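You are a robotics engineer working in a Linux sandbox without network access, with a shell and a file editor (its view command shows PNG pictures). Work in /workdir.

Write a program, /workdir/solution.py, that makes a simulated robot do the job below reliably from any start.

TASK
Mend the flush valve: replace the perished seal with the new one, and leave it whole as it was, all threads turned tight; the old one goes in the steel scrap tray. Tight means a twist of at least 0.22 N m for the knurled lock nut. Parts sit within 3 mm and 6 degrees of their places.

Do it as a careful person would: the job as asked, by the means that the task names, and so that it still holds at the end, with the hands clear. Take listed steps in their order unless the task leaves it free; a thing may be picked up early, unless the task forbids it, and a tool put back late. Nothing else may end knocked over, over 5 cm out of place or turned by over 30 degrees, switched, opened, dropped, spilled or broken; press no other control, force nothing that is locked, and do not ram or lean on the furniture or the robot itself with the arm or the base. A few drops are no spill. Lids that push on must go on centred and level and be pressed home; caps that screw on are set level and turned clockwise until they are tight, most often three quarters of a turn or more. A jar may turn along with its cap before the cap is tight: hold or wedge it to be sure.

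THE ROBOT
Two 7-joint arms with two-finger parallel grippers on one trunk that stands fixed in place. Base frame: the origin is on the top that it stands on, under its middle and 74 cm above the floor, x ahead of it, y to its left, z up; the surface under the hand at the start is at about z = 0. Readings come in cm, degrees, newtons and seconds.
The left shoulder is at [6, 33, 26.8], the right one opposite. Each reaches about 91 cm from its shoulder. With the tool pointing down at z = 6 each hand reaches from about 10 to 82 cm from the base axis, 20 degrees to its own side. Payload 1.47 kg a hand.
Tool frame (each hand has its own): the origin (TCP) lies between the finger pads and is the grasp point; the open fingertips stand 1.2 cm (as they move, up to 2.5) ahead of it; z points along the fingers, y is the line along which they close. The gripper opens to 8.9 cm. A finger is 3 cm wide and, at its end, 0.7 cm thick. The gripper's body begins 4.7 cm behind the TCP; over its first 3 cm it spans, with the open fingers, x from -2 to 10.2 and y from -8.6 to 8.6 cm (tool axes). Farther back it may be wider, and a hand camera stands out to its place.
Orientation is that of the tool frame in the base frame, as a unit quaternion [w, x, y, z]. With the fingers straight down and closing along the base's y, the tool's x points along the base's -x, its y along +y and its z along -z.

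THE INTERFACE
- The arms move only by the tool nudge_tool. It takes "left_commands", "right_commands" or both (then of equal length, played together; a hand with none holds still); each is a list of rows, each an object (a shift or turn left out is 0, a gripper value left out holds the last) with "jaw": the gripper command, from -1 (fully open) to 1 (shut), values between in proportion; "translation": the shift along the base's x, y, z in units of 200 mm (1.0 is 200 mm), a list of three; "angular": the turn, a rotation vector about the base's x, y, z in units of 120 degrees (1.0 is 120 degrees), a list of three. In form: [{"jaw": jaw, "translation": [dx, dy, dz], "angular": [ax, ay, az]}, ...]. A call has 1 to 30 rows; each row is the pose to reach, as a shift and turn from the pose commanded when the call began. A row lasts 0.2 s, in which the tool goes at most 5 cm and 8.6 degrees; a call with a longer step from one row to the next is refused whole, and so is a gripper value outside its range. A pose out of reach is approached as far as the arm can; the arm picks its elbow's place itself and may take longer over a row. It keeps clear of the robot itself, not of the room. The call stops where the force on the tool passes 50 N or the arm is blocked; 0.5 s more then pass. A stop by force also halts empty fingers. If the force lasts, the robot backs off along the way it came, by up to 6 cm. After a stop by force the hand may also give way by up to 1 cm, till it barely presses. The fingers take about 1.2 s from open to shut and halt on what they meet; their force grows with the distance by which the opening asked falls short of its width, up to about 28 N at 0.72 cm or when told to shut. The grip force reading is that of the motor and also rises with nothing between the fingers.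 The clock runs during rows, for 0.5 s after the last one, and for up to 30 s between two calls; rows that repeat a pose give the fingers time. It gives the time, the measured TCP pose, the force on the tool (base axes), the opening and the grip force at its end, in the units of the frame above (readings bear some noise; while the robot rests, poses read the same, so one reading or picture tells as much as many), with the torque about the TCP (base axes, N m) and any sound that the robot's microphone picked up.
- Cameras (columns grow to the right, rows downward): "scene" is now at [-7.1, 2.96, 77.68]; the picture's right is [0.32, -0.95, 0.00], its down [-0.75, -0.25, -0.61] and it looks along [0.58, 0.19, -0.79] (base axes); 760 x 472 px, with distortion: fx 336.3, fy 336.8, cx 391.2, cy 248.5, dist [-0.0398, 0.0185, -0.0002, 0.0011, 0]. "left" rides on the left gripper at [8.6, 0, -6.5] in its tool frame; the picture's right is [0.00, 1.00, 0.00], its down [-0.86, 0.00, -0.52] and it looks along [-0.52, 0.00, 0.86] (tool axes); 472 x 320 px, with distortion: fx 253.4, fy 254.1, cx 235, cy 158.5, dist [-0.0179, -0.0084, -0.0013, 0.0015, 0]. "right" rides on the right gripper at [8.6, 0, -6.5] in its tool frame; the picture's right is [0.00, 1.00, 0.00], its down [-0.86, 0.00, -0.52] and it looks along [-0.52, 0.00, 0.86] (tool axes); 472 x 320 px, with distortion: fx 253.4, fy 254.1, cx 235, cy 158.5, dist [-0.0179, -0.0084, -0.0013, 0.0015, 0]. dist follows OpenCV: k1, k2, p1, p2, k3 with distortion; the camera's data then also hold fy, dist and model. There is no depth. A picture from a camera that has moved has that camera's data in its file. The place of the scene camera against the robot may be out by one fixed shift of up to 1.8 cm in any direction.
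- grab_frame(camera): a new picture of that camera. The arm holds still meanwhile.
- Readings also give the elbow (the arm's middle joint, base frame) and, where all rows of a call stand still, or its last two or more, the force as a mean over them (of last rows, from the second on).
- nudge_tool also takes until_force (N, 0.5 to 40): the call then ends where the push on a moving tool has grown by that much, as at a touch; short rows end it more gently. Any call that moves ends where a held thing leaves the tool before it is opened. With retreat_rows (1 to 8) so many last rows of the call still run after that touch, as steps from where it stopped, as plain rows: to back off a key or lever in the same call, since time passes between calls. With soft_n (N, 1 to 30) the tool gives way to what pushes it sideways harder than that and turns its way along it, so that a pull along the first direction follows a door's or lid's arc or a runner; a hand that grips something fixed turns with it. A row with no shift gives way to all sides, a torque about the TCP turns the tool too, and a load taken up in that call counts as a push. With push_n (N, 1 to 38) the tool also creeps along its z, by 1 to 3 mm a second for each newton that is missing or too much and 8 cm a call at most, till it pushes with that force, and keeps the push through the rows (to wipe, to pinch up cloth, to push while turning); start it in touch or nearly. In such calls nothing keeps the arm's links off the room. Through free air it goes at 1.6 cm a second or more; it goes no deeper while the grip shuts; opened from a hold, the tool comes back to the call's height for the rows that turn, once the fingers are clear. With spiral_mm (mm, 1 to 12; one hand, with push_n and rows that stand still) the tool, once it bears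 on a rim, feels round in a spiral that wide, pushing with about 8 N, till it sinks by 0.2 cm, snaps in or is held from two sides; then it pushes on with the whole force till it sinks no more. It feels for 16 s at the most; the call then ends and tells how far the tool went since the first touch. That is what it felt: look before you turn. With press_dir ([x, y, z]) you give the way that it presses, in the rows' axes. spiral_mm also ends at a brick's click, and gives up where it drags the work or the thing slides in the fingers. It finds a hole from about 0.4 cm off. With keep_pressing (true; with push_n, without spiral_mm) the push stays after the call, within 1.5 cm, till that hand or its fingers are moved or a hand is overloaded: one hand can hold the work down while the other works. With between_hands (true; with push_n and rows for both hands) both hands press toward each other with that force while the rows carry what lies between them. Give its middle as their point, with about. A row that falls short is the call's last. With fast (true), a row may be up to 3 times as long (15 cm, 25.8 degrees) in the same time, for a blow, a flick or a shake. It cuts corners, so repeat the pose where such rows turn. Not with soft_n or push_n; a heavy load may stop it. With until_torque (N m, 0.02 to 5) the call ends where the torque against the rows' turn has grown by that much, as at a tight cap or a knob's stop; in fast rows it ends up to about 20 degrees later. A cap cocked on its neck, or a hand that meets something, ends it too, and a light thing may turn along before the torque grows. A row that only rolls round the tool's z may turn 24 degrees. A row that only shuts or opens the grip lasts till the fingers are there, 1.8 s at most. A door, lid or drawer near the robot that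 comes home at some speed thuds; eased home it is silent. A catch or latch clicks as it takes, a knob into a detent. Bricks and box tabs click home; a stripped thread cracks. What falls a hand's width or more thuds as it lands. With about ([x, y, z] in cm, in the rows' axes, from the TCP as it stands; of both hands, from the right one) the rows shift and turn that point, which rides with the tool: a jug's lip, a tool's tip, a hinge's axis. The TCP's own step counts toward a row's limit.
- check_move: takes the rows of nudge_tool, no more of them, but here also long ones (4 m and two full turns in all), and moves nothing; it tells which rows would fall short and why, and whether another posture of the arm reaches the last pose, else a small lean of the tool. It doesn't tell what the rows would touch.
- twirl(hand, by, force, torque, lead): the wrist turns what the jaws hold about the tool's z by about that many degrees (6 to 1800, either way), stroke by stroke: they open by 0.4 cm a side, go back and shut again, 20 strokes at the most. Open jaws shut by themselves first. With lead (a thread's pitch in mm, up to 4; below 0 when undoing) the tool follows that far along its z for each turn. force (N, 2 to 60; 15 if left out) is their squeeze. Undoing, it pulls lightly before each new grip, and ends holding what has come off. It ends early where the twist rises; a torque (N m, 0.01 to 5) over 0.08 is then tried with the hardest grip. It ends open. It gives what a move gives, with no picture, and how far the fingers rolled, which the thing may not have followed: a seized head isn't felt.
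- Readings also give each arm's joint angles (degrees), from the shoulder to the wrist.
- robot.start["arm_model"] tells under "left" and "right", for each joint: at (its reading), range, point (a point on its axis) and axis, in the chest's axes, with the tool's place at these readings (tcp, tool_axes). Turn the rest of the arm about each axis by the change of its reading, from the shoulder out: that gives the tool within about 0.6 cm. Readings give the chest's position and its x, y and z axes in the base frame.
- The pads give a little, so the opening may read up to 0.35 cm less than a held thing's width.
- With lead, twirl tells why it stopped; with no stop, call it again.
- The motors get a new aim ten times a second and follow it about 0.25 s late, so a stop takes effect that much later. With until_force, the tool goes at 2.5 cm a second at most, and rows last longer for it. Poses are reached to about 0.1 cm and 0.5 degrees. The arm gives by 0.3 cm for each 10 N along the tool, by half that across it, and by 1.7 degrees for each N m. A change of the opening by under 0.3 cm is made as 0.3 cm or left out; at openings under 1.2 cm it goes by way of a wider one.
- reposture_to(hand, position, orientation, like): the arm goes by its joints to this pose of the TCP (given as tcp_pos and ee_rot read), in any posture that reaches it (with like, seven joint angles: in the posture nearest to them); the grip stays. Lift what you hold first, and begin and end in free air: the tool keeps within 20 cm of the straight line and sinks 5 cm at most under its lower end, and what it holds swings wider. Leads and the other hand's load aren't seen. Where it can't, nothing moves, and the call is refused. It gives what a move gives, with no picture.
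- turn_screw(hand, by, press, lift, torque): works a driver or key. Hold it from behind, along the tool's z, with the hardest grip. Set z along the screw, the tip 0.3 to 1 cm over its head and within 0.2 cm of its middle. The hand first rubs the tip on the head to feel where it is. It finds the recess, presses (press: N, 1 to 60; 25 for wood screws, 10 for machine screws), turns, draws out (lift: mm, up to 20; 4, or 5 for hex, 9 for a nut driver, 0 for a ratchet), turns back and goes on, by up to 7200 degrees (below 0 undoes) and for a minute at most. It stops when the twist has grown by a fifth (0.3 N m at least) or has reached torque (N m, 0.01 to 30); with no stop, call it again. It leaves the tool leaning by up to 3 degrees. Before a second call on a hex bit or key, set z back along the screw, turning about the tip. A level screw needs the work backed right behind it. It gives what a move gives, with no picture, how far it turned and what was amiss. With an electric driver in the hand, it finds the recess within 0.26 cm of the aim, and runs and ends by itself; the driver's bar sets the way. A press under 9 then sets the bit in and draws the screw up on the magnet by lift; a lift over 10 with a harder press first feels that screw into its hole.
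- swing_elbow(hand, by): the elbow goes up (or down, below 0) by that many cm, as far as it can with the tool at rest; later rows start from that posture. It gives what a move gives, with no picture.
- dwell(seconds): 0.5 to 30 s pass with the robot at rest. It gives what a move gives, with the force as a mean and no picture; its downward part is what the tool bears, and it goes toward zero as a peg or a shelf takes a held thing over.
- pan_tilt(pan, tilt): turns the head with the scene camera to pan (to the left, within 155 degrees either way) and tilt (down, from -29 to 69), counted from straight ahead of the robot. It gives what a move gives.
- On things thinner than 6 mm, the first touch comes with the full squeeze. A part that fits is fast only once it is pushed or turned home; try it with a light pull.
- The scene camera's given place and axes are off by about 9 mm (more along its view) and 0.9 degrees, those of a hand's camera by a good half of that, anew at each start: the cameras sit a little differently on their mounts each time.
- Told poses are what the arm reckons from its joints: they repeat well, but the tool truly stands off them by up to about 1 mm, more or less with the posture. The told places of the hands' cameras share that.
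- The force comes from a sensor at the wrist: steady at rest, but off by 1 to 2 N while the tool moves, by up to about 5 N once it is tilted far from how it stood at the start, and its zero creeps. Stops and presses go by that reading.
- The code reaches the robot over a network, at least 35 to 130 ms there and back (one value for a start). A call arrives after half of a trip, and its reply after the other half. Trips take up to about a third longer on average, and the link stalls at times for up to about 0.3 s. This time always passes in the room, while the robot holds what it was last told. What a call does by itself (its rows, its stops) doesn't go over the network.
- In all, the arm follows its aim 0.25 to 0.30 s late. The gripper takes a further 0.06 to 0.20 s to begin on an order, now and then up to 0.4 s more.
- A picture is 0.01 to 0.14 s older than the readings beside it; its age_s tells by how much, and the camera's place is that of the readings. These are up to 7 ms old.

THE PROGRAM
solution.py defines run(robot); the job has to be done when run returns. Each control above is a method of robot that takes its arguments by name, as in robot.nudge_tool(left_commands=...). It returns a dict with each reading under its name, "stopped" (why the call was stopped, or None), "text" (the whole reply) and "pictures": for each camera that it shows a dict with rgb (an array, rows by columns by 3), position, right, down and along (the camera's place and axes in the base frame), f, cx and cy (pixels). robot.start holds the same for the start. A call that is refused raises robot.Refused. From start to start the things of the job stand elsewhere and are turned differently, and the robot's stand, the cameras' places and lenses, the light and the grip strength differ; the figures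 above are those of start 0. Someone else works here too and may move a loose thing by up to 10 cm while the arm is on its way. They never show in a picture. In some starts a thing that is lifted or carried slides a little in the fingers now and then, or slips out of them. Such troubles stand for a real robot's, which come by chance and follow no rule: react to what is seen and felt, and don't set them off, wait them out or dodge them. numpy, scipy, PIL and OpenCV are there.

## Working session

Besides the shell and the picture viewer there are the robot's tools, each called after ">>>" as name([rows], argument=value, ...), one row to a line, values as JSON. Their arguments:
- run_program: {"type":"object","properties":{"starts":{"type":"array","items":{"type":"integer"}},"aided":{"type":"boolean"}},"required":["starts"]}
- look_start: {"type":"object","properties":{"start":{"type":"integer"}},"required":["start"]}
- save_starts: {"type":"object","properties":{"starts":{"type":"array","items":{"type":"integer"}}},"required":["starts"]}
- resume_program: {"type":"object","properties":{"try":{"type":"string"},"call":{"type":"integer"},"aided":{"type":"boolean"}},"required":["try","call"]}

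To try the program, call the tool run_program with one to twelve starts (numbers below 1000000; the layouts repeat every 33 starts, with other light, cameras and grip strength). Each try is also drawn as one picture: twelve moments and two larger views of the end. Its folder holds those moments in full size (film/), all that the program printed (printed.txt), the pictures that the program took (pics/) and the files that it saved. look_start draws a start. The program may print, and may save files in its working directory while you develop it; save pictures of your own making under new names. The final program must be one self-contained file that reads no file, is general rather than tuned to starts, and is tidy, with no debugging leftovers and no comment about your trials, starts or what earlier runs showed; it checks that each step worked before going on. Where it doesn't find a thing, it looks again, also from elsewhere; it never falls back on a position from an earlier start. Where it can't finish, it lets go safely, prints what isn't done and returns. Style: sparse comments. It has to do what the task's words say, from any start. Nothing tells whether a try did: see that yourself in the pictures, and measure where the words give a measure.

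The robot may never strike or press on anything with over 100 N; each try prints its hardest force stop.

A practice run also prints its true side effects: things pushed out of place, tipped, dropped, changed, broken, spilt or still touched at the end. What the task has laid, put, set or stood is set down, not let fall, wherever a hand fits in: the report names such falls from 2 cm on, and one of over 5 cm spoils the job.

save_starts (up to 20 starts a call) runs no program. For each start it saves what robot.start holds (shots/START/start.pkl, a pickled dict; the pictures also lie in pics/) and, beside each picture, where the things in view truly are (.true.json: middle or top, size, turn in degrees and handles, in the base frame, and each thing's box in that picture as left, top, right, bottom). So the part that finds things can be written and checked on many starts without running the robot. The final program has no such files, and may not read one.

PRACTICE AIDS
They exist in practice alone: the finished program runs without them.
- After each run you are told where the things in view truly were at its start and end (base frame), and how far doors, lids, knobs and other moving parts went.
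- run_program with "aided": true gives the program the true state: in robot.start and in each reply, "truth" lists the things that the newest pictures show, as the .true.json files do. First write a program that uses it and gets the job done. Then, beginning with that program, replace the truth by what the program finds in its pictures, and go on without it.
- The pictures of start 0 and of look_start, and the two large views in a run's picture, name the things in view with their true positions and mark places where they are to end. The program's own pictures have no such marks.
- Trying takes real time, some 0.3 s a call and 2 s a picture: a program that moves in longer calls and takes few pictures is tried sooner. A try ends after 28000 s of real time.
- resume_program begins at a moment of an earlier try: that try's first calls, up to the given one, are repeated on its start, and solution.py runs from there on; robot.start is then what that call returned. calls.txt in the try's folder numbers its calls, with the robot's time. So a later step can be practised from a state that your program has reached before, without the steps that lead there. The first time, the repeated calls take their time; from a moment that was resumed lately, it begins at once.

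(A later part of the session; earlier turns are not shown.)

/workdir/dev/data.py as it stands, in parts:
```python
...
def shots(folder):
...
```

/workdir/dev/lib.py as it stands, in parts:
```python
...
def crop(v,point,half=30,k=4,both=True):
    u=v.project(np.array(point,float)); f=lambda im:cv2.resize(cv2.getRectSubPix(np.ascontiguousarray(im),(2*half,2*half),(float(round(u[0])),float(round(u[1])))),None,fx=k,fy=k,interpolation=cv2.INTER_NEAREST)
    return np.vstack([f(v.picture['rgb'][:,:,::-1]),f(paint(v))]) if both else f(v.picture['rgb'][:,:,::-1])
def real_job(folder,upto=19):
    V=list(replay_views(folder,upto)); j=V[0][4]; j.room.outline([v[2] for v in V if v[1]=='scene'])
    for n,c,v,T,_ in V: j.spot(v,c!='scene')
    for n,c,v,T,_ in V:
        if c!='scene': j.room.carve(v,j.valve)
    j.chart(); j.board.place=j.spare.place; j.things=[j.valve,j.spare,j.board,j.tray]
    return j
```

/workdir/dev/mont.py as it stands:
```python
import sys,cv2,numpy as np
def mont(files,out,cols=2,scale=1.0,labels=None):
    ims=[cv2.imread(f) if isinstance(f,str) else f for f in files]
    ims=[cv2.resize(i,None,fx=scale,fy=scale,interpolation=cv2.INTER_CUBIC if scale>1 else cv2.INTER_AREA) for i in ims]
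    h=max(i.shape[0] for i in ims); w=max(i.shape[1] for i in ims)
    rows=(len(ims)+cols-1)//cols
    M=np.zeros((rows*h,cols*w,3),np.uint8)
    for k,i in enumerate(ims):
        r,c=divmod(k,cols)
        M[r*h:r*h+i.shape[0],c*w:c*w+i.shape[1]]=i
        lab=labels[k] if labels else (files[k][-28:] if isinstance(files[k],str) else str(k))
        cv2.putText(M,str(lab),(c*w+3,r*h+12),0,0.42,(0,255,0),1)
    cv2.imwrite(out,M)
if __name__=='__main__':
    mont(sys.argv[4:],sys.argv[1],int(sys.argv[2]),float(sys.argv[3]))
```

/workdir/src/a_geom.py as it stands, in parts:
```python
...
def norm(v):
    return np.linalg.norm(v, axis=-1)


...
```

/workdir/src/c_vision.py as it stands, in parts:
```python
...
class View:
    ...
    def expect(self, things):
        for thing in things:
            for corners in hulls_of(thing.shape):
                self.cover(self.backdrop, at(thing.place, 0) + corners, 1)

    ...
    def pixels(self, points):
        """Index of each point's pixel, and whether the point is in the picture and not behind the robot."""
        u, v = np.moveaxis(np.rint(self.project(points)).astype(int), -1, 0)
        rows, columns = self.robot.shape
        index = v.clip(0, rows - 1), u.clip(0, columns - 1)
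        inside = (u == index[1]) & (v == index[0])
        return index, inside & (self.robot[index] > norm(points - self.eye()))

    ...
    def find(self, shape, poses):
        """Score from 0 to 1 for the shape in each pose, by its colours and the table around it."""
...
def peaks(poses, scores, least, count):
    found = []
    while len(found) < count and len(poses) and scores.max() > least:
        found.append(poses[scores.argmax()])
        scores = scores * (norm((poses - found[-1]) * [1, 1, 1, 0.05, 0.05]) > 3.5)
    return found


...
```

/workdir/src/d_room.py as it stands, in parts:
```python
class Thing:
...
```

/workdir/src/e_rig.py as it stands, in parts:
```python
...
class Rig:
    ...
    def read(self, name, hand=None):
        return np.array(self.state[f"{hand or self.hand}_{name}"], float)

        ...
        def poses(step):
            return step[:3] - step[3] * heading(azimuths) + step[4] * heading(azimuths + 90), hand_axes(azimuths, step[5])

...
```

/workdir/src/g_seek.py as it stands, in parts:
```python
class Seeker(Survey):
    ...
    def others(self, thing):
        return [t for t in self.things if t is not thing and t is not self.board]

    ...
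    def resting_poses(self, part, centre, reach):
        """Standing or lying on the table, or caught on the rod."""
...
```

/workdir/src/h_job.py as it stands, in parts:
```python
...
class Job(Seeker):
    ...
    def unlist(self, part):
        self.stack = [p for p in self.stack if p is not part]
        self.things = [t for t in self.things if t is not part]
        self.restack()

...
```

```bash
cd /workdir && sed -n 330,600p src/h_*.py; cat dev/log.py
```

```text
            self.go_to_height(look)
        raise Setback(f"the {part.name} can't be gripped")

    def slanted_grasps(self, part, pose, extra):
        """(cost, way, pitch against the part, TCP) for grasps that match the part's lean."""
        tilt, options = norm(pose[3:]), []
        toward = np.degrees(np.arctan2(pose[4], pose[3])) - 90
        sides = [([toward], -tilt), ([toward + 180], tilt)] if tilt > 8 else [([a], 0.0) for a in AROUND[::2]]
        for azimuth, change in sides:
            for pitch in np.arange(45.0, 151.0, 15.0):
                own = pitch + change
                if not 28 < own < (135 if part.thin else 185):
                    continue
                part.grasp(own, part.thin)
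                point = posed(pose, (part.hold + extra - part.length / 2) * UP[None] - part.behind * heading(azimuth))[0]
                keys = [(at(point, z), 0.0, 0.0, pitch) for z in (ROD_TOP + 1.8 + part.hold, point[2])]
                skip = self.underfoot(part) + [self.valve] * bool(norm(pose[:2] - self.valve.place) < 2.5)
                for way in self.ways(keys, azimuth, part.spread + 0.6, skip)[:1]:
                    options.append((way.cost + 0.12 * (abs(own - 90) + abs(pitch - 90)), way, own, point))
        return sorted(options, key=lambda option: option[0])

    def pick_up(self, part, pose, guise):
        """Takes a part that lies, leans or stands in a tight place, so that it can be stood on a free spot."""
        extra = 0.5 * guise
        for _, way, own, point in self.slanted_grasps(part, pose, extra)[:8]:
            part.grasp(own, part.thin)
            part.hold += extra
            self.load = part
            spots = self.set_down_ways(part, 1)
            self.load = None
            if spots and self.travel(way.postures[0]):
                self.rows([(0, 0, part.spread + 0.6)])
                self.go_to_height(min(point[2] + 2 * part.radius + 4, self.aim[2]))
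                if self.close_in(part, point[2]):
                    part.azimuth = part.azimuth_at_valve
                    return self.lift(part)
                raise Setback(f"the {part.name} can't be gripped")
        raise Setback(f"the {part.name} lies where the hand can't take it")

    def recover(self, part):
        """Finds a part that has gone astray; one that doesn't stand in the open is picked up."""
        if part in self.stack:
            part.place = self.valve.place
        self.unlist(part)
        if self.opening() < part.spread - 0.3:
            self.grip(part.spread)
        self.go_to_height(max(self.aim[2], 30.0))
        self.grip(8.9)
        found = self.hunt(part)
        if found is None:
            return self.enlist(part, True)
        pose, guise = found
        if part.length < 2 and norm(pose[3:]) > 90:
            pose[3:] *= 1 - 180 / norm(pose[3:])
        upright, bottom = norm(pose[3:]) < 8, pose[2] - part.length / 2
        on_rod = norm(pose[:2] - self.valve.place) < 1.2 and norm(pose[3:]) < 15
        if on_rod and (abs(bottom - part.seat) < 0.8 or part is self.nut):
            return self.enlist(part, True)
        part.place, part.azimuth = pose[:2], None
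        if upright and not on_rod:
            levels = [0.0, PEG_SEAT] if part is self.spare else [0.0]
            part.shape = standing(part.seated, next((z for z in levels if abs(bottom - z) < 0.45), bottom))
            if self.choose_grasp(part, part):
                part.just_found = True
                return self.enlist(part, False)
        self.pick_up(part, pose, guise)

    def let_go(self, height):
        """Eases the push off, opens and rises to the height."""
        part, self.load = self.load, None
        ease = np.clip(self.bear(0.5)[2], 0, 0.6) * UP
        self.rows([(ease, 0, None), (ease, 0, part.width + 1.3)] + [(ease, 0, None)] * 3)
        if self.opening() < part.width + 0.6:
            self.grip(part.width + 1.6)
        self.go_to_height(height)

    def free_spots(self, part):
        room = self.room
        good = room.bare > part.radius + 3.0
        places, cost = room.cells[good], 1.5 * np.maximum(10 - room.bare[good], 0)
        cost += np.maximum(norm(places - self.valve.place), 17)
        for thing in self.things:
            spare = norm(places - thing.place) - thing.radius - part.radius
            cost += np.where(spare < 4.5, 1e3, 2 * np.maximum(9 - spare, 0))
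        tried = []
        for place in places[np.argsort(cost)][:(cost < 1e3).sum()]:
            spot = Thing("free spot", standing(part.seated), place)
            if all(norm(place - p) > 4 for p in tried) and spot.gap(self.reserved).min() > 3.5:
                tried.append(place)
                yield spot

    def set_down_ways(self, part, wanted):
        options = []
        for count, spot in zip(range(80), self.free_spots(part)):
            keys = [(at(spot.place, z + part.hold), part.behind, 0.0, part.pitch) for z in (ROD_TOP + 1.8, 0.0)]
            ways = self.ways(keys, AROUND[::2], part.spread)
            options += [(way.cost + 0.4 * count, way) for way in ways[:1]]
            if len(options) >= wanted:
                break
        return [option[1] for option in sorted(options, key=lambda option: option[0])]

    def set_aside(self, part):
        for count, way in enumerate(self.set_down_ways(part, 8)):
            if not self.travel(way.postures[0]):
                continue
            carry = self.aim
            if self.touch_down(part, 0.0) < (1.2 if count == 0 else 3.0):
                part.place = (self.position() + part.behind * heading(way.azimuth))[:2]
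                part.shape = standing(part.seated)
                part.azimuth_at_valve, part.azimuth = part.azimuth, way.azimuth
                self.enlist(part, False)
                return self.let_go(part.top + 5.5)
            self.move(carry)
        raise Failed(f"no free spot for the {part.name}")

    def discard(self, part):
        for attempt in range(4):
            azimuth = self.stand_over(self.tray, self.tray_ways)
            above = at(self.tray.place, 8.0) - part.behind * heading(azimuth)
            self.move(above, hand_axes(azimuth, part.pitch))
            if self.touch_down(part, 0.4) < 0.9:
                return self.let_go(14.0)
            self.move(at(above, 12.0))
        raise Setback("the perished seal can't be laid in the tray")

    def thread_on(self, part, azimuth, bottom, slack):
        """Lowers the held part over the rod till it rests; where it catches, it feels round for the way in."""
        axes, forward = hand_axes(azimuth, part.pitch), heading(azimuth)
        centre = at(self.valve.place, 0) - part.behind * forward
        height, goal = ROD_TOP + 1.8 + part.hold, bottom + part.hold
        self.move(at(centre, height + 0.5), axes)
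        self.rest = self.read("force")
        for along, across in PROBES:
            self.move(at(centre + along * forward + across * np.cross(UP, forward), height), axes)
            stages = ((ROD_TOP - 0.8 + part.hold, 0.3), (goal + 3.6, 1.0), (goal - 0.6, 0.35))
            if not any(self.lower(z, step) for z, step in stages if goal - 0.6 <= z < self.aim[2]):
                break
            if self.position()[2] < goal + slack:
                return True
            height = self.position()[2] + 0.4
        self.go_to_height(ROD_TOP + 2.5 + part.hold)
        return False

    def refit(self, part):
        part.azimuth = part.azimuth_at_valve
        for attempt in range(2):
            known = self.valve.place
            azimuth = self.stand_over_part(part, self.valve, part.seat)
            if attempt == 0 and norm(self.valve.place - known) < 0.3:
                self.valve.place = known
            if self.thread_on(part, azimuth, part.seat, 1.4):
                self.let_go(ROD_TOP + 5.5)
                self.enlist(part, True)
                self.move(at(self.valve.place, ROD_TOP + 5.5), hand_axes(azimuth))
                if not self.locate(self.valve):
                    raise Setback(f"the {part.name} isn't seen in its place")
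                return
        raise Setback(f"the {part.name} doesn't go over the rod")

    def tighten(self):
        """Twists in small steps under a firm push; gives the best twist."""
        zero, best, height = self.read("moment")[2], 0.0, self.position()[2]
        down = self.bear(18.0)
        self.rows([(down / 2, 0, None), (down, 0, None)])
        for step in range(int(min(self.free_roll(-1), 56) / 4)):
            self.roll(-4.0, 2.0, 0.6 * self.bear(18.0))
            best = max(best, self.read("moment")[2] - zero)
            if best >= TWIST_AIM or (step > 4 and best < 0.08) or self.position()[2] < height - 0.7:
                break
        return best

    def screw_on(self, part):
        known = self.valve.place
        azimuth = self.stand_over(self.valve, self.rolling_ways)
        if norm(self.valve.place - known) < 0.3:
            self.valve.place = known
        if not self.thread_on(part, azimuth, part.seat + 0.9, 0.45):
            raise Setback("the lock nut doesn't go onto the rod")
        self.load = None
        self.enlist(part, True)
        self.unwound, best = 0.93 / LEAD, 0.0
        for count in range(70):
            angle = self.free_roll(-1)
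            rate = 24.0 if self.unwound - angle > 400 else 12.0
            stopped = self.stroke(-min(angle, 27 * rate), rate, 10.0, until_torque=0.16)
            if stopped:
                self.regrip(-1)
                best = max(best, self.tighten())
            if best >= TWIST_AIM or self.unwound < -360 * 4:
                break
            self.regrip(-1)
        ease = self.bear()
        self.rows([(ease, 0, None), (ease, 0, part.spread)])
        self.go_to_height(ROD_TOP + 5.5)
        self.unwound = max(self.unwound, 0.0)
        if best < TIGHT:
            raise Setback("the lock nut isn't tight")
        if self.unwound > 360 * 2.5:
            raise Setback("the lock nut binds before it is down")

    def shift(self, part, put):
        """Takes a part and puts it where it belongs; after a setback it is found, stood up and taken afresh."""
        problem = None
        for attempt in range(7):
            try:
                if problem and not self.load:
                    self.recover(part)
                if self.load and put != self.set_aside:
                    self.set_aside(part)
                if not self.load:
                    self.take(part)
                return put(part)
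            except Setback as setback:
                problem = setback
                print("Trying again:", problem)
        raise problem

    def prepare(self):
        self.survey()
        self.choose_arm()
        self.face(self.valve.place)
        self.measure_valve()

    def withdraw(self):
        """Sets down what the hand holds, opens it and takes it up out of the way."""
        try:
            if self.load:
                self.set_aside(self.load)
        except Failed:
            if self.load:
                self.lower(self.load.hold - 1.0)
        self.load = None
        if self.read("grip_force") > 5:
            self.rows([(0, 0, min(self.opening() + 2.0, 8.9))])
        self.go_to_height(max(self.aim[2], 30.0))

    def mend(self):
        """Gives the steps that are left undone."""
        steps = [(f"take off the {part.name}", part, self.set_aside) for part in (self.nut, self.housing, self.tube)]
        steps += [("lay the perished seal in the scrap tray", self.old, self.discard)]
        steps += [(f"put on the {part.name}", part, self.refit) for part in (self.spare, self.tube, self.housing)]
        steps += [("screw the lock nut on tight", self.nut, self.screw_on)]
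        try:
            self.prepare()
            while steps:
                self.shift(*steps[0][1:])
                steps.pop(0)
        except (Failed, self.robot.Refused) as problem:
            print("Stopped:", problem)
        with contextlib.suppress(Failed, self.robot.Refused):
            self.withdraw()
        return [step[0] for step in steps]


def run(robot):
    undone = Job(robot).mend()
    print("Not done: " + "; ".join(undone) if undone else "The seal is replaced and the lock nut is tight.")


import pickle, sys, time, traceback, os
REPLAY = None
UPTO = None


class Logger:
    SHORT = {'flush valve base': 'base', 'new seal': 'new', 'overflow tube': 'tube', 'valve housing': 'hous',
             'knurled lock nut': 'nut', 'perished seal': 'old', 'scrap': 'tray', 'seal board': 'board'}

    def __init__(s, robot):
        s.r, s.Refused, s.start = robot, robot.Refused, robot.start
        s.record, s.old, s.truth, s.job = [], [], {}, None
        s.file = open('log.txt', 'w')
        if REPLAY:
            s.start, old = pickle.load(open(REPLAY[0], 'rb'))
            s.old = old[:REPLAY[1]]
        s.state = dict(s.start)
        s.cpu = time.process_time()
        s.note(s.start)

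    def say(s, *a):
        print(*a, file=s.file, flush=True)

    def note(s, rep):
        t = rep.get('truth') or []
        if isinstance(t, dict): t = t.get('things', [])
        out = []
        for x in t:
            n = s.SHORT.get(x['name'])
            if n:
                v = (x.get('centre') or x.get('top'), x.get('yaw'), x.get('tilt'))
                if s.truth.get(n) != v: out.append(f'{n}{v[0]}/{v[1]}' + (f'/tilt{v[2]}' if v[2] else ''))
                s.truth[n] = v
        if out: s.say('      TRUE', *out)

    def __getattr__(s, name):
        def call(**kw):
            cpu = time.process_time() - s.cpu
            names = [f.name for f in traceback.extract_stack()[:-1]]
            names = [n for n in names[names.index('mend') + 1 if 'mend' in names else 0:] if n not in ('call', 'rows', 'shift')]
            n = len(s.record)
            try:
                if n < len(s.old):
                    assert s.old[n][0] == name, (n, name, s.old[n][0])
                    rep = s.old[n][2]
                    if isinstance(rep, str): raise s.Refused(rep)
                else:
                    rep = getattr(s.r, name)(**kw)
            except s.Refused as e:
                s.record.append((name, kw, str(e)))
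                s.say(n + 1, '.'.join(names), 'REFUSED', str(e)[:300])
                s.cpu = time.process_time()
                raise
            s.record.append((name, kw, rep))
            s.state.update(rep)
            h = kw.get('hand') or ('left' if 'left_commands' in kw else 'right' if 'right_commands' in kw else kw.get('camera'))
            line = f"{n + 1} t={s.state['time']:.1f}" + (f' cpu={cpu:.1f}' if cpu > 0.3 else '') + ' ' + '.'.join(names)
            if name in ('nudge_tool', 'reposture_to'):
                g = lambda k, f: '[' + ' '.join(f % v for v in s.state[h + '_' + k]) + ']'
                line += f" {h[0].upper()} p{g('tcp_pos', '%.2f')} az{azimuth_of(from_quat(s.state[h + '_ee_rot'])):.0f} F{g('force', '%.1f')} Mz{s.state[h + '_moment'][2]:.3f} w{s.state[h + '_opening']:.2f}"
                if name == 'reposture_to': line += f" q{g('joint angles', '%.0f')}"
            elif h: line += ' ' + h
            extra = [l for l in rep['text'].split('\n') if l.strip() and not l.startswith(('left', 'right', 'chest', 'head', 'time', 'hardest', 'stops so'))]
            if name != 'grab_frame' and extra: line += ' >> ' + ' | '.join(extra)[:200]
            s.say(line)
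            s.note(rep)
            s.cpu = time.process_time()
            return rep
        return call


def traced(name, show):
    inner = getattr(Job, name)

    def outer(self, *a, **k):
        r = inner(self, *a, **k)
        self.robot.say('    *', name, show(self, r, *a))
        return r
    outer.__code__ = outer.__code__.replace(co_name='call')
    setattr(Job, name, outer)


R2 = lambda v: None if v is None else np.round(v, 2).tolist()
traced('locate', lambda j, r, t, *a: (t.name, r, R2(t.place)))
traced('spot', lambda j, r, *a: [(t.name[:5], round(float(b), 2), R2(t.place)) for t, b in j.score.items()])
traced('measure_valve', lambda j, r, *a: (R2(j.valve.place), R2(j.mounts[j.hand])))
traced('choose_arm', lambda j, r, *a: j.hand)
real_run, real_calibrate = run, calibrate


def run(robot):
    log = Logger(robot)

    def calibrate(views, shape, place):
        r = real_calibrate(views, shape, place)
        log.say('    * calibrate', R2(place), '->', R2(r[0]), round(r[1], 3), R2(views[0].mount))
        return r
    globals()['calibrate'] = calibrate
    if UPTO:
        inner = getattr(Job, UPTO)

        def stop(self, *a):
            inner(self, *a)
            raise SystemExit
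        setattr(Job, UPTO, stop)
    t0 = time.time()
    try:
        real_run(log)
    except SystemExit:
        print('stopped after', UPTO)
    except Exception:
        print(traceback.format_exc()[-1500:])
        log.say(traceback.format_exc())
    finally:
        print('calls', len(log.record), 'sim', log.state['time'], 'real', round(time.time() - t0))
        pickle.dump((log.start, log.record), open('replay.pkl', 'wb'))
```

```bash
cd /workdir && cat dev/lib.py dev/ev3.py dev/e12.py; ls dev runs | head -100; cat dev/m2.py
```

```text
import pickle,json,sys,glob,os,time
sys.path.insert(0,'/workdir/dev')
from mont import mont
exec(''.join(open(f).read() for f in sorted(glob.glob('/workdir/src/[a-z]_*.py'))))
np.set_printoptions(precision=2,suppress=True,linewidth=200)
STARTS=[s for s in range(33) if s!=26]
def load(st): return pickle.load(open(f'/workdir/shots/{st}/start.pkl','rb'))
def truth(st):
    T={}
    for c in ('scene','left','right'):
        for t in json.load(open(f'/workdir/shots/{st}/pics/000_{c}.true.json'))['things']: T.setdefault(t['name'],t)
    return T
def paint(v):
    im=v.picture['rgb'][:,:,::-1].copy(); o=np.zeros_like(im)
    for k,c in (('grey',(128,128,128)),('cream',(200,255,255)),('dark',(60,0,60)),('wood',(0,150,0)),('blue',(255,0,0)),('red',(0,0,255))): o[v.classes[k]]=c
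    o[v.robot<1e4]=(o[v.robot<1e4]*0.6+np.array([90,60,0])).astype(np.uint8)
    return o
def start_view(s,c):
    K={h:Kinematics(s,h) for h in HANDS}
    sp=[MAST]+[K[h].spheres(s[h+'_joint angles'],s[h+'_opening'])[:(len(LINKS) if h==c else None)] for h in HANDS]
    hulls=[s[c+'_tcp_pos']+f@from_quat(s[c+'_ee_rot']).T for f in finger_hulls(s[c+'_opening'])] if c!='scene' else []
    return View(s['pictures'][c],Palette(),np.zeros(6),np.vstack(sp),hulls)
def room_img(j,name=None,k=4):
    r=j.room; im=np.zeros(r.wood.shape+(3,),np.uint8); inside=r.beyond(r.cells)<0
    im[inside]=(70,70,70); im[r.empty[...,0]]=(0,140,0); im[r.known&~r.empty[...,0]]=(140,140,0)
    H=(r.distance<0).sum(-1); h=H>0; im[h]=np.stack([0*H,r.looked*120,100+8*H],-1)[h]
    im=cv2.resize(im,None,fx=k,fy=k,interpolation=cv2.INTER_NEAREST)
    px=lambda p:(int((p[1]-r.cells[0,0,1])/r.CELL*k+k/2),int((p[0]-r.cells[0,0,0])/r.CELL*k+k/2))
    for t in set(j.things)|set(j.score):
        if t.place is not None: cv2.circle(im,px(t.place),int(t.radius/r.CELL*k),(255,255,255),1)
    for h in HANDS:
        for s in j.body(h): cv2.circle(im,px(s),int(s[3]/r.CELL*k),(255,120,120),1)
    im=im[::-1,::-1].copy()
    if name: cv2.imwrite(name,im)
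    return im
def why(self,keys,azimuths,opening,skip=(),alone=False):
    arm, azimuths = self.arms[self.hand], np.asarray(azimuths, float)
    keys = np.array([[*point, behind, pitch] for point, behind, _, pitch in keys]); steps = [keys[0]]
    for a, b in zip(keys, keys[1:]):
        count = int(np.ceil(max(norm(b[:4] - a[:4]) / 4.5, abs(b[4] - a[4]) / 12, 1))); steps += list(np.linspace(a, b, count + 1)[1:])
    index, q = self.reach(steps[0][:3] - steps[0][3] * heading(azimuths), hand_axes(azimuths, steps[0][4]))
    azimuths, postures, good = azimuths[index], [q], np.ones(len(q), bool)
    for step in steps[1:]:
        q, reached = arm.solve(q, step[:3] - step[3] * heading(azimuths), hand_axes(azimuths, step[4]), 6)
        good &= reached & (np.abs(q - postures[-1]).max(1) < 35) & (q[:, 3] > 25); postures.append(q)
    q=np.stack(postures,1); sp=arm.spheres(q,opening); mv=sp[...,5:,:]
    G={'low':8*(mv[...,:-4,2]-mv[...,:-4,3]).min(-1),'over':28-(self.room.beyond(mv)+mv[...,3]).max(-1),'room':self.room.gap(mv[...,3:,:]).min(-1)-1,
       'lim':np.minimum(q-arm.low,arm.high-q).min(-1)-4,'mast':sphere_gap(mv,MAST)-1.2,'self':sphere_gap(sp[...,17:,:],sp[...,:9,:])-.8,'other':sphere_gap(mv,self.body(self.other())[:5 if alone else None])-3}
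    for t in self.things:
        if t not in skip: G[t.name]=t.gap(mv).min(-1)-.8
    for i in np.argsort(azimuths,kind='stable'):
        print(azimuths[i],good[i],q[i,0].round(),q[i,q.shape[1]*2//3].round(),{k:round(float(v[i].min()),1) for k,v in G.items() if v[i].min()<2})
def replay_views(folder,upto=999):
    "yields (call number, camera, View, truth dict) for a logged run"
    s,rec=pickle.load(open(folder+'/replay.pkl','rb'))
    class R: start=s
    j=Job(R); T={}
    for n,r in enumerate([s]+[r[2] for r in rec[:upto]]):
        if not isinstance(r,dict): continue
        j.state.update(r)
        for t in r.get('truth') or []: T[t['name']]=t
        for c,p in (r.get('pictures') or {}).items(): yield n,c,j.view(c,p),dict(T),j
def paint(v):
    o=np.zeros_like(v.picture['rgb'])
    for k,c in (('warm',(0,90,0)),('grey',(90,90,90)),('pale',(200,255,255)),('dark',(60,0,60)),('wood',(0,150,0)),('blue',(255,0,0)),('red',(0,0,255))): o[v.classes[k]]=c
    o[v.robot<1e4]=(o[v.robot<1e4]*0.6+np.array([90,60,0])).astype(np.uint8)
    return o
def crop(v,point,half=30,k=4,both=True):
    u=v.project(np.array(point,float)); f=lambda im:cv2.resize(cv2.getRectSubPix(np.ascontiguousarray(im),(2*half,2*half),(float(round(u[0])),float(round(u[1])))),None,fx=k,fy=k,interpolation=cv2.INTER_NEAREST)
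    return np.vstack([f(v.picture['rgb'][:,:,::-1]),f(paint(v))]) if both else f(v.picture['rgb'][:,:,::-1])
def real_job(folder,upto=19):
    V=list(replay_views(folder,upto)); j=V[0][4]; j.room.outline([v[2] for v in V if v[1]=='scene'])
    for n,c,v,T,_ in V: j.spot(v,c!='scene')
    for n,c,v,T,_ in V:
        if c!='scene': j.room.carve(v,j.valve)
    j.chart(); j.board.place=j.spare.place; j.things=[j.valve,j.spare,j.board,j.tray]
    return j
exec(open('/workdir/dev/data.py').read())
for f in sorted(glob.glob('runs/026_*')):
    S=[s for s in shots(f) if s['name']=='look']; j=real_job(f); j.mounts=S[0]['job'].mounts
    order=[('nut',j.nut),('hous',j.housing),('tube',j.tube),('old',j.old),('new',j.spare)]; groups=[[]]
    for s in S:
        if s['cam']=='scene': groups.append([])
        else: groups[-1].append(s)
    for (k,part),G in zip(order,groups):
        if not G: continue
        j.unlist(part); T=G[-1]['T']; true=T[k][0]; j.valve.place=T['base'][0][:2]; views=[g['view'] for g in G]; t0=time.time(); line=''
        for v in views:
            v.expect(j.others(part)); poses=j.resting_poses(part,j.valve.place,45.); poses=poses[v.pixels(poses[:,:3])[1]]; sc=v.find(part.guises[0],poses)
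            vis=v.pixels(true+ring(2,0,6))[1].mean()
            line+=f' [vis {vis:.1f}'+''.join(f' {v.find(part.guises[0],p[None])[0]:.2f}@{norm(p[:2]-true[:2]):.0f}' for p in peaks(poses,sc,.65,3))+']'
        t1=time.time(); score,pose,g=j.fit_part(part,views,true[:2]+[.7,-.4])
        print(f[9:],k,'tilt',T[k][2],line,f'{t1-t0:.1f}s {time.time()-t1:.1f}s','FIT',round(score,2),None if pose is None else ((pose[:3]-true).round(2),round(norm(pose[3:])),g),flush=True)
        j.things.append(Thing(k,[(3 if k!='hous' else 6,0,2 if k!='hous' else 6,None)],true[:2]))


def mend(self):
    self.survey(); self.choose_arm(); self.face(self.valve.place); self.measure_valve(); self.unscrew()
    rng = np.random.default_rng(int(abs(self.valve.place[0]) * 100))
    for part in (self.nut, self.housing, self.tube, self.old, self.spare):
        if self.load is not part:
            self.take(part)
        here = self.aim.copy()
        spot = next(self.free_spots(part)).place
        shift = at(spot - here[:2], 0)
        n = 8
        k0 = int(rng.integers(2, 6))
        self.rows([(shift * k / n, 0, part.width + 0.6 if k >= k0 else None) for k in range(1, n + 1)] + [(shift, 0, None)] * 3)
        self.load = None
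        self.grip(8.9)
        self.call('dwell', seconds=2.0)
        self.things.append(Thing('x', [(4, 0, 13 if part is self.housing else 5, None)], spot))
        for first in (0, 180):
            if self.enter(self.ways([(at(spot, 32), 0.0, 0.0, 90.0)], first + AROUND[:8], 8.9)):
                self.look()
        self.look('scene')


Job.mend = mend
dev:
build.sh
cal.py
cam.py
cmd.py
col.py
data.py
e1.py
e10.py
e11.py
e12.py
e2.py
e3.py
e4.py
e5.py
e6.py
e7.py
e8.py
e9.py
ev1.py
ev2.py
ev3.py
events.py
fitk.py
head.py
k0.py
k1.py
k2.py
k3.py
layouts.pkl
layouts.py
lib.py
list.py
loc.py
log.py
m1.py
m2.py
mock.py
mock0.py
mont.py
show.sh
strokes.py
v0.py
v1.py
v2.py
v3.py
v4.py
v5.py
x1.py

runs:
003_start0
004_start0
005_start0
006_start0
007_start0
008_start0
009_start0
010_start0
011_start0
012_start0
013_start0
014_start0
015_start0
016_start0
017_start0
018_start12
018_start16
018_start2
018_start29
019_start17
020_start17
021_start0
021_start1
021_start17
021_start27
022_start10
022_start11
022_start12
022_start13
022_start2
022_start3
022_start4
022_start5
022_start6
022_start7
022_start8
022_start9
023_start0
023_start15
023_start17
024_start0
024_start13
024_start15
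024_start2
024_start5
024_start7
025_start1
025_start10
025_start11
import os; os.environ['OMP_NUM_THREADS']=os.environ['OPENBLAS_NUM_THREADS']='1'
exec(open('/workdir/dev/mock.py').read())
exec(open('/workdir/dev/log.py').read())
import io,contextlib,multiprocessing as mp
cv2.setNumThreads(1)
def one(st):
    os.makedirs(f'/tmp/m/{st}',exist_ok=True); os.chdir(f'/tmp/m/{st}')
    m=Mock(st,*layout(st)); out=io.StringIO()
    with contextlib.redirect_stdout(out): run(m)
    ok=all(norm(m.parts[n].p-at(m.valve,m.parts[n].seat))<.3 for n in('new','tube','hous','nut')) and norm(m.parts['old'].p[:2]-m.tray)<3
    lines=out.getvalue().strip().split('\n')
    return f"{st} {'OK' if ok else 'FAIL'} {m.last[0]} {' | '.join(l for l in lines[-4:] if not l.startswith('The seal is'))} {({k:v for k,v in m.worst.items() if v[0]<2.5 and (k!='table' or v[0]<0.5)})}"
if __name__=='__main__':
    with mp.Pool(2) as p:
        for r in p.imap(one,[int(a) for a in sys.argv[1:]] or STARTS): print(r,flush=True)
```

```bash
cd /workdir && cat dev/mock.py; cat dev/show.sh; cat dev/events.py
```

```text
"""Crude stand-in for the robot: kinematics, vertical contacts, flat-colour pictures."""
exec(open('/workdir/dev/lib.py').read())
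class Refused(Exception): pass
COL={'grey':(110,112,112),'red':(190,60,50),'blue':(60,90,190),'pale':(205,203,195),'dark':(45,45,45),None:(150,150,150)}
def boxhit(c,size,yaw,eye,rays):
    R=turn(yaw*UP); e=(eye-c)@R; d=rays@R; d=np.where(np.abs(d)<1e-6,1e-6,d)
    t0,t1=(-np.array(size)/2-e)/d,(np.array(size)/2-e)/d
    a,b=np.minimum(t0,t1).max(-1),np.maximum(t0,t1).min(-1)
    return np.where((a<b)&(a>0),a,np.inf)
class P:
    def __init__(s,name,shape,xy,width,z=None):
        s.name,s.shape,s.width=name,standing(shape),width; s.seat=min(c[1] for c in shape)
        s.p=at(xy,s.seat if z is None else z); s.h=max(c[2] for c in s.shape); s.r=max(c[0] for c in s.shape)
class Mock:
    Refused=Refused
    def __init__(s,st,T,table,seed=0):
        s.start=dict(load(st)); s.state={k:v for k,v in s.start.items() if k not in('pictures','arm_model')}
        s.K={h:Kinematics(s.start,h) for h in HANDS}; s.q={h:np.array(s.start[h+'_joint angles']) for h in HANDS}
        s.w={h:8.89 for h in HANDS}; s.t=0.; s.T=T; s.table=table; s.rng=np.random.default_rng(seed)
        v=T['flush valve base']['centre'][:2]; s.valve=np.array(v)
        s.parts={p.name:p for p in [P('old',OLD_SEAL,v,4.68),P('tube',TUBE,v,2.39),P('hous',HOUSING,v,5.77),P('nut',NUT,v,3.3),P('new',NEW_SEAL,T['new seal']['centre'],4.68,2.0)]}
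        s.board=np.array(T['new seal']['centre'][:2]); s.tray=np.array(T['scrap']['top'][:2]); s.trayyaw=T['scrap']['yaw']
        s.held=None; s.thread=0.; s.force=0.; s.mz=0.; s.pan=list(s.start['head pan, tilt']); s.worst={}; s.hook=None; s.n=0
        s.boxes=[]
        if 'valve leaflet' in T:
            t=T['valve leaflet']; s.boxes.append((np.array(t['centre']),t['size'],t['yaw'],(215,215,215)))
        for n,c in (('small t-shirt',(220,120,50)),('purple towel',(120,70,150))):
            if n in T:
                (cx,cy),sz,an=cv2.minAreaRect(np.array(T[n]['corners'],np.float32)[:,:2].copy()); h=T[n]['top_z']
                s.boxes.append((np.array([cx,cy,h/2]),(sz[0],sz[1],h),an,c))
        s.cam0={c:s.start['pictures'][c] for c in HANDS+('scene',)}
        s.start['pictures']={c:s.picture(c) for c in s.cam0}
    def picture(s,c):
        pic=dict(s.cam0[c])
        if c=='scene':
            a,t=s.pan; R=hand_axes(a,t); pic.update(position=np.array([-7.,0,78])+2*heading(a),along=R[:,2],down=R[:,0],right=-R[:,1])
            pic['right']=np.cross(pic['down'],pic['along'])
        else:
            p,R=s.K[c].pose(s.q[c]); n=np.hypot(.86,.52)
            pic.update(position=p+R@[8.6,0,-6.5],right=R@[0,1,0],down=R@[-.86/n,0,-.52/n],along=R@[-.52/n,0,.86/n])
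        pic['dist']=np.zeros(5); H,W=pic['rgb'].shape[:2]
        u,v=np.meshgrid(np.arange(W),np.arange(H)); eye=pic['position']
        rays=(((u-pic['cx'])/pic['f'])[...,None]*pic['right']+((v-pic['cy'])/pic['fy'])[...,None]*pic['down']+pic['along']).astype(np.float32)
        t=np.where(rays[...,2]<-1e-3,-eye[2]/np.minimum(rays[...,2],-1e-3),1e5); g=eye+t[...,None]*rays
        cen,sides,half=s.table; on=(np.abs((g[...,:2]-cen)@sides)<half).all(-1)
        im=np.where(on[...,None],[190,160,115],[120,120,118]).astype(np.float32); t=np.where(on,t,1e5)
        def put(tt,col,sl=np.s_[:,:]):
            m=tt<t[sl]; t[sl][m]=tt[m]; im[sl][m]=col if np.ndim(col)==1 else col[m]
        def window(c,r):
            l=(c-eye); z=l@pic['along']
            if z<-r: return None
            if z<r*1.3: return np.s_[:,:]
            x,y=pic['cx']+pic['f']*(l@pic['right'])/z,pic['cy']+pic['f']*(l@pic['down'])/z; k=pic['f']*r/(z-r)*1.6+2
            sl=np.s_[max(0,int(y-k)):max(0,int(y+k)),max(0,int(x-k)):max(0,int(x+k))]
            return sl if t[sl].size else None
        for c_,size,yaw,col in s.boxes+[(at(s.tray,1.4),(13,11,2.8),s.trayyaw,(150,152,152)),(at(s.board,.4),(11,11,.8),0,(180,150,105))]:
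            sl=window(c_,norm(np.array(size))/2)
            if sl: put(boxhit(c_,size,yaw,eye,rays[sl]),np.array(col),sl)
        for shape,base in [(BASE,at(s.valve,0))]+[(p.shape,p.p) for p in s.parts.values()]:
            h=max(c[2] for c in shape); sl=window(base+h/2*UP,h/2+5)
            if sl:
                tt,i=cast(shape,eye-base,rays[sl]); tt[tt<0]=np.inf
                z=eye[2]+tt*rays[sl][...,2]-base[2]; tops=np.array([c[2] for c in shape])[i]
                put(tt,np.array([COL[c[3]] for c in shape])[i]*np.where(np.abs(z-tops)<1e-3,1,.85)[...,None],sl)
        im*=(0.8+0.2*u/W)[...,None]
        pic['rgb']=(im+s.rng.normal(0,2,im.shape[:2])[...,None]).clip(0,255).astype(np.uint8)
        return pic
    def reply(s,stopped=None,**k):
        s.n+=1; s.t+=0.1
        if s.hook: s.hook(s)
        r=dict(stopped=stopped,text=stopped or '',time=round(s.t,1),pictures={}); r['head pan, tilt']=s.pan
        for h in HANDS:
            p,R=s.K[h].pose(s.q[h]); mine=s.held and s.held[0]==h or h==getattr(s,'last',None)
            r.update({h+'_tcp_pos':np.round(p,2).tolist(),h+'_ee_rot':to_quat(R),h+'_joint angles':s.q[h].tolist(),h+'_opening':s.w[h],h+'_grip_force':25*bool(s.held and s.held[0]==h),
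                      h+'_force':[0,0,s.force*mine],h+'_moment':[0,0,s.mz*mine]})
        r.update(k); return r
    def on_rod(s,p): return norm(p.p[:2]-s.valve)<0.3 and p.p[2]<16.1
    def support(s,p,xy,z):
        if norm(xy-s.valve)<0.3:
            if p.name=='nut': return 15.3
            return p.seat
        if norm(xy-s.valve)<p.r+0.4 and z>15: return 16.1
        if norm(xy-s.board)<1 and p.name=='new': return 2.0
        if norm(xy-s.tray)<5: return 0.4
        return 0.
    def check(s,h):
        sp=s.K[h].spheres(s.q[h],s.w[h]); o=HANDS[1-HANDS.index(h)]
        g={'mast':sphere_gap(sp[5:],MAST),'other':sphere_gap(sp[5:],s.K[o].spheres(s.q[o],s.w[o])),'table':(sp[5:-2,2]-sp[5:-2,3]).min()}
        for i,(c,size,yaw,col) in enumerate(s.boxes):
            g['box%d'%i]=(norm(np.maximum(np.abs((sp[:,:3]-c)@turn(yaw*UP))-np.array(size)/2,0))-sp[:,3])[5:].min()
        cen,sides,half=s.table; g['edge']=20-((np.abs((sp[5:,:2]-cen)@sides)-half).max(1)+sp[5:,3]).max()
        for k,v in g.items():
            if v<s.worst.get(k,(99,))[0]: s.worst[k]=(round(float(v),1),s.n+1)
    def goto(s,h,p,R):
        s.last=h; p=p.copy(); s.force=0.; K=s.K[h]; p0,R0=K.pose(s.q[h])
        if s.held:
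            part,off=s.held[1:]; c=p+R@off
            if part.name=='nut' and s.on_rod(part) and part.p[2]<15.35 and (s.thread<2230 or wrap(azimuth_of(R)-azimuth_of(R0))<-0.5):
                s.thread=min(s.thread+wrap(azimuth_of(R)-azimuth_of(R0)),2232.); s.mz=max(0,-s.thread)*0.02; s.thread=max(s.thread,-25)
                part.p[2]=14.4+max(s.thread,0)*LEAD; s.force=max((part.p[2]-c[2])*16,-2.7 if s.thread<2230 else 0)
            else:
                if s.on_rod(part): c[:2]=s.valve
                z=s.support(part,c[:2],part.p[2]); s.force=max(z-c[2],0)*19; part.p=at(c,max(z,c[2]))
        else: s.mz=0
        q,ok=K.solve(s.q[h][None],p[None],R[None],10)
        if not ok[0] or abs(q[0,6])>175.5: return 'short'
        s.q[h]=q[0]; s.check(h)
    def drop(s):
        part=s.held[1]; s.held=None; s.force=0
        if not(part.name=='nut' and s.on_rod(part)):
            z=s.support(part,part.p[:2],part.p[2])
            if part.p[2]-z>1.5: print('FALL',part.name,part.p[2]-z)
            part.p[2]=z
    def jaws(s,h,w):
        p,R=s.K[h].pose(s.q[h])
        if s.held and s.held[0]==h:
            if w<s.held[1].width: return
            s.drop()
        for part in sorted(s.parts.values(),key=lambda x:-x.width):
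            if w<part.width<s.w[h]+.01 and norm(p[:2]-part.p[:2])<1.3 and part.p[2]<p[2]<part.p[2]+part.h+1.3:
                s.held=(h,part,R.T@(part.p-p)); s.w[h]=part.width; return
        s.w[h]=w
    def nudge_tool(s,left_commands=None,right_commands=None,until_force=None,until_torque=None,**k):
        h,rows=('left',left_commands) if left_commands else ('right',right_commands)
        if not 0<len(rows)<=30: raise Refused('rows')
        p0,R0=s.K[h].pose(s.q[h]); d0,a0=np.zeros(3),np.zeros(3); f0=s.force; stop=None
        for row in rows:
            d,a=np.array(row.get('translation',[0,0,0]))*20,np.array(row.get('angular',[0,0,0]))*120
            roll=norm(np.cross(a-a0,R0[:,2]))<0.3 and norm(d-d0)<1
            if norm(d-d0)>5 or norm(a-a0)>(24.05 if roll else 8.6): raise Refused('step %s %s'%(d-d0,a-a0))
            s.t+=max(0.2,norm(d-d0)/2.5 if until_force else 0)
            for u in np.linspace(0,1,(int(norm(d-d0)/0.1) if until_force and s.held else int(norm(a-a0)/6) if until_torque else 0)+2)[1:]:
                if s.goto(h,p0+d0+u*(d-d0),turn(a0+u*(a-a0))@R0): stop='fell short'
                if until_force and s.force-f0>until_force: stop='force'
                if until_torque and s.mz>until_torque: stop='torque'
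                if stop: break
            if stop: break
            if 'jaw' in row:
                w=(1-row['jaw'])/2*8.9; s.t+=min(abs(w-s.w[h]),2.5)/7*(norm(d-d0)+norm(a-a0)==0); s.jaws(h,w)
            d0,a0=d,a
        s.t+=0.5; return s.reply(stop)
    def reposture_to(s,hand,position,orientation,like):
        q0,q1=s.q[hand].copy(),np.array(like)
        for q in np.linspace(q0,q1,12):
            s.q[hand]=q; s.check(hand)
        if s.held:
            p,R=s.K[hand].pose(q1); s.held[1].p=p+R@s.held[2]
        s.t+=0.7+np.abs(q1-q0).max()/50; return s.reply()
    def pan_tilt(s,pan,tilt): s.pan=[pan,tilt]; s.t+=2; return s.reply()
    def dwell(s,seconds): s.t+=seconds; return s.reply()
    def grab_frame(s,camera):
        s.t+=.1; return dict(stopped=None,text='',time=round(s.t,1),pictures={camera:s.picture(camera)})
def layout(st):
    L=pickle.load(open('/workdir/dev/layouts.pkl','rb')); T=dict(L[st])
    T.setdefault('new seal',{'centre':[6,-50,2.3]})
    if T['scrap']['top'][0]>70:
        T.setdefault('small t-shirt',L[0]['small t-shirt']); T.setdefault('purple towel',L[16]['purple towel']); c,half=[55,-2],[60,40]
    else:
        t=T['purple towel']['centre']; c,half=np.array(t[:2])-np.array([8.8,37.3])*(-1 if st==3 else 1),[40,60]
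        T.setdefault('small t-shirt',L[17]['small t-shirt'])
    return T,(np.array(c,float),np.eye(2),np.array(half,float))
def until_fail(st):
    m=Mock(st,*layout(st)); j=Job(m)
    try: j.mend()
    except Failed as e: print(st,'FAILED',e)
    return m,j
def gaps(j,q,opening=None,skip=()):
    arm=j.arms[j.hand]; sp=arm.spheres(q,opening or j.opening()); mv=sp[...,5:,:]
    G={'low':8*(mv[...,:-4,2]-mv[...,:-4,3]).min(-1),'over':28-(j.room.beyond(mv)+mv[...,3]).max(-1),'room':j.room.gap(mv[...,3:,:]).min(-1)-1,
       'lim':np.minimum(q-arm.low,arm.high-q).min(-1)-4,'mast':sphere_gap(mv,MAST)-1.2,'self':sphere_gap(sp[...,17:,:],sp[...,:9,:])-.8,'other':sphere_gap(mv,j.body(j.other()))-3}
    for t in j.things:
        if t not in skip: G[t.name]=t.gap(mv).min(-1)-.8
    return {k:round(float(np.min(v)),1) for k,v in G.items() if np.min(v)<2}
#!/bin/bash
# compact view of a log
grep -v '\* spot' $1/log.txt | grep -v '\.look ' | sed -e 's/stand_over_part.stand_over.enter.//; s/stand_over.enter.//; s/\* locate/loc/; s/      TRUE/  T/; s/ q\[.*\]//; s/>> stopped: //' | cut -c1-${W:-150} | sed -n "${2:-1},${3:-9999}p"
"""in-hand slides of held parts and moves of things that nobody held"""
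import pickle,sys,re,numpy as np
from scipy.spatial.transform import Rotation as R
N={'new seal':'new','overflow tube':'tube','valve housing':'hous','knurled lock nut':'nut','perished seal':'old','scrap':'tray','seal board':'board','flush valve base':'base'}
W={'new':4.6,'old':4.6,'tube':2.39,'hous':5.77,'nut':3.3}
for folder in sys.argv[1:]:
    st,rec=pickle.load(open(folder+'/replay.pkl','rb'))
    names={int(l.split()[0]):[w for w in l.split()[1:4] if not w.startswith(('t=','cpu='))].__add__([''])[0] for l in open(folder+'/log.txt') if re.match(r'\d+ ',l)}
    print('==',folder); state=dict(st); held=None; last={}; h='left'
    for n,(name,kw,rep) in enumerate(rec,1):
        if isinstance(rep,str): continue
        state.update(rep)
        if name in('nudge_tool','reposture_to'): h=kw.get('hand') or ('left' if 'left_commands' in kw else 'right')
        p=np.array(state[h+'_tcp_pos']); v=state[h+'_ee_rot']; r=R.from_quat([v[1],v[2],v[3],v[0]]).as_matrix(); w=state[h+'_opening']
        T={N[t['name']]:(np.array(t.get('centre') or t.get('top')),t.get('yaw'),t.get('tilt') or 0) for t in rep.get('truth') or [] if t['name'] in N}
        if held and (state[h+'_grip_force']<8 or abs(w-W[held[0]])>0.5):
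            if 'let_go' not in names[n] and 'regrip' not in names[n] and 'screw_on' not in names[n]: print(f"  {n} t={state['time']} {names[n][:40]} LOST {held[0]} held {state['time']-held[2]:.1f}s w={w} p={p} now {T.get(held[0])}")
            held=None
        if held and held[0] in T and 'stroke' not in names[n] and 'tighten' not in names[n] and 'on_thread' not in names[n]:
            o=r.T@(T[held[0]][0]-p)
            if np.linalg.norm(o-held[1])>0.25: print(f"  {n} t={state['time']} {names[n][:40]} SLID {held[0]} held {state['time']-held[2]:.1f}s by {(o-held[1]).round(2)} tilt {T[held[0]][2]} w={w}"); held[1]=o
        if not held and state[h+'_grip_force']>15:
            for k in W:
                if k in T and abs(w-W[k])<0.3 and np.linalg.norm(T[k][0][:2]-p[:2])<1.5 and abs(T[k][0][2]-p[2])<7: held=[k,r.T@(T[k][0]-p),state['time']]
        for k,(c,y,t) in T.items():
            if k in last and not(held and held[0]==k) and np.linalg.norm(c-last[k][0])>1.0: print(f"  {n} t={state['time']} {names[n][:50]} MOVED {k} {last[k][0]} -> {c} tilt {t} (last seen {last[k][1]}) hand {p}")
            last[k]=(c,n)
```

```bash
cd /workdir && cat dev/data.py; cat > dev/ev4.py <<'EOF'
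exec(open('/workdir/dev/data.py').read())
tiles=[]
for f in sorted(glob.glob('runs/026_*')):
    S=[s for s in shots(f) if s['name']=='look']; j=real_job(f); j.mounts=S[0]['job'].mounts
    order=[('nut',j.nut),('hous',j.housing),('tube',j.tube),('old',j.old),('new',j.spare)]; groups=[[]]
    for s in S:
        if s['cam']=='scene': groups.append([])
        else: groups[-1].append(s)
    for (k,part),G in zip(order,groups):
        if not G: continue
        j.unlist(part); T=G[-1]['T']; true=T[k][0]; j.valve.place=T['base'][0][:2]; views=[g['view'] for g in G]; t0=time.time(); line=''
        for v in views:
            v.expect(j.others(part)); poses=j.resting_poses(part,j.valve.place,45.); poses=poses[v.pixels(poses[:,:3])[1]]; sc=v.find(part.guises[0],poses)
            for p in peaks(poses,sc,.72,3):
                if norm(p[:2]-true[:2])>3:
                    t=crop(v,p[:3],40,2,False); cv2.putText(t,f'{k} {v.find(part.guises[0],p[None])[0]:.2f} {norm(p[3:]):.0f}',(2,12),0,.45,(0,0,255),1); cv2.circle(t,(80,80),3,(0,255,0),1); tiles.append(t)
        j.things.append(Thing(k,[(3 if k!='hous' else 6,0,2 if k!='hous' else 6,None)],true[:2]))
print(len(tiles))
tiles+=[tiles[0]*0]*(-len(tiles)%10)
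cv2.imwrite('/tmp/false.png',np.vstack([np.hstack(tiles[i:i+10]) for i in range(0,len(tiles),10)])[:1280])
EOF
OMP_NUM_THREADS=1 python3 dev/ev4.py
```

```text
"""every hand picture of logged runs with its caller, truth, and the job state"""
exec(open('/workdir/dev/lib.py').read())
import re
SH={'new seal':'new','overflow tube':'tube','valve housing':'hous','knurled lock nut':'nut','perished seal':'old','scrap':'tray','seal board':'board','flush valve base':'base'}
HALF={'new':.25,'old':.25,'tube':4.5,'hous':6.6,'nut':.8,'base':8.05,'tray':.4,'board':1.4}
def shots(folder):
    log=open(folder+'/log.txt').read()
    names={int(l.split()[0]):[w for w in l.split()[1:4] if not w.startswith(('t=','cpu='))].__add__([''])[0] for l in log.split('\n') if re.match(r'\d+ ',l)}
    locs={}; last=0
    for l in log.split('\n'):
        if re.match(r'\d+ ',l): last=int(l.split()[0])
        if '* locate' in l: locs[last]=eval(l.split('* locate')[1])
    m=re.search(r'\* measure_valve (.*)',log); mount=np.array(eval(m.group(1))[1]) if m else np.zeros(6)
    s,rec=pickle.load(open(folder+'/replay.pkl','rb'))
    class R: start=s
    j=Job(R); T={}; j.hand=re.search(r'\* choose_arm (\w+)',log).group(1); j.mounts[j.hand][:]=mount; views=[]
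    for n,r in enumerate([s]+[r[2] for r in rec]):
        if not isinstance(r,dict): continue
        j.state.update(r)
        for t in r.get('truth') or []:
            if t['name'] in SH: T[SH[t['name']]]=t
        w=j.opening(); j.load=None
        if j.state[j.hand+'_grip_force']>15:
            for p in (j.nut,j.housing,j.tube,j.old):
                if abs(w-p.width)<.3: j.load=p
        for c,p in (r.get('pictures') or {}).items():
            v=j.view(c,p)
            if c=='scene' and n<14:
                views.append(v)
                if len(views)==4: j.room.outline(views)
            yield dict(n=n,cam=c,view=v,T={k:(np.array(t.get('centre') or t.get('top')),t.get('yaw'),t.get('tilt') or 0) for k,t in T.items()},name=names.get(n,''),loc=locs.get(n),job=j,run=folder.split('/')[-1])
58
```

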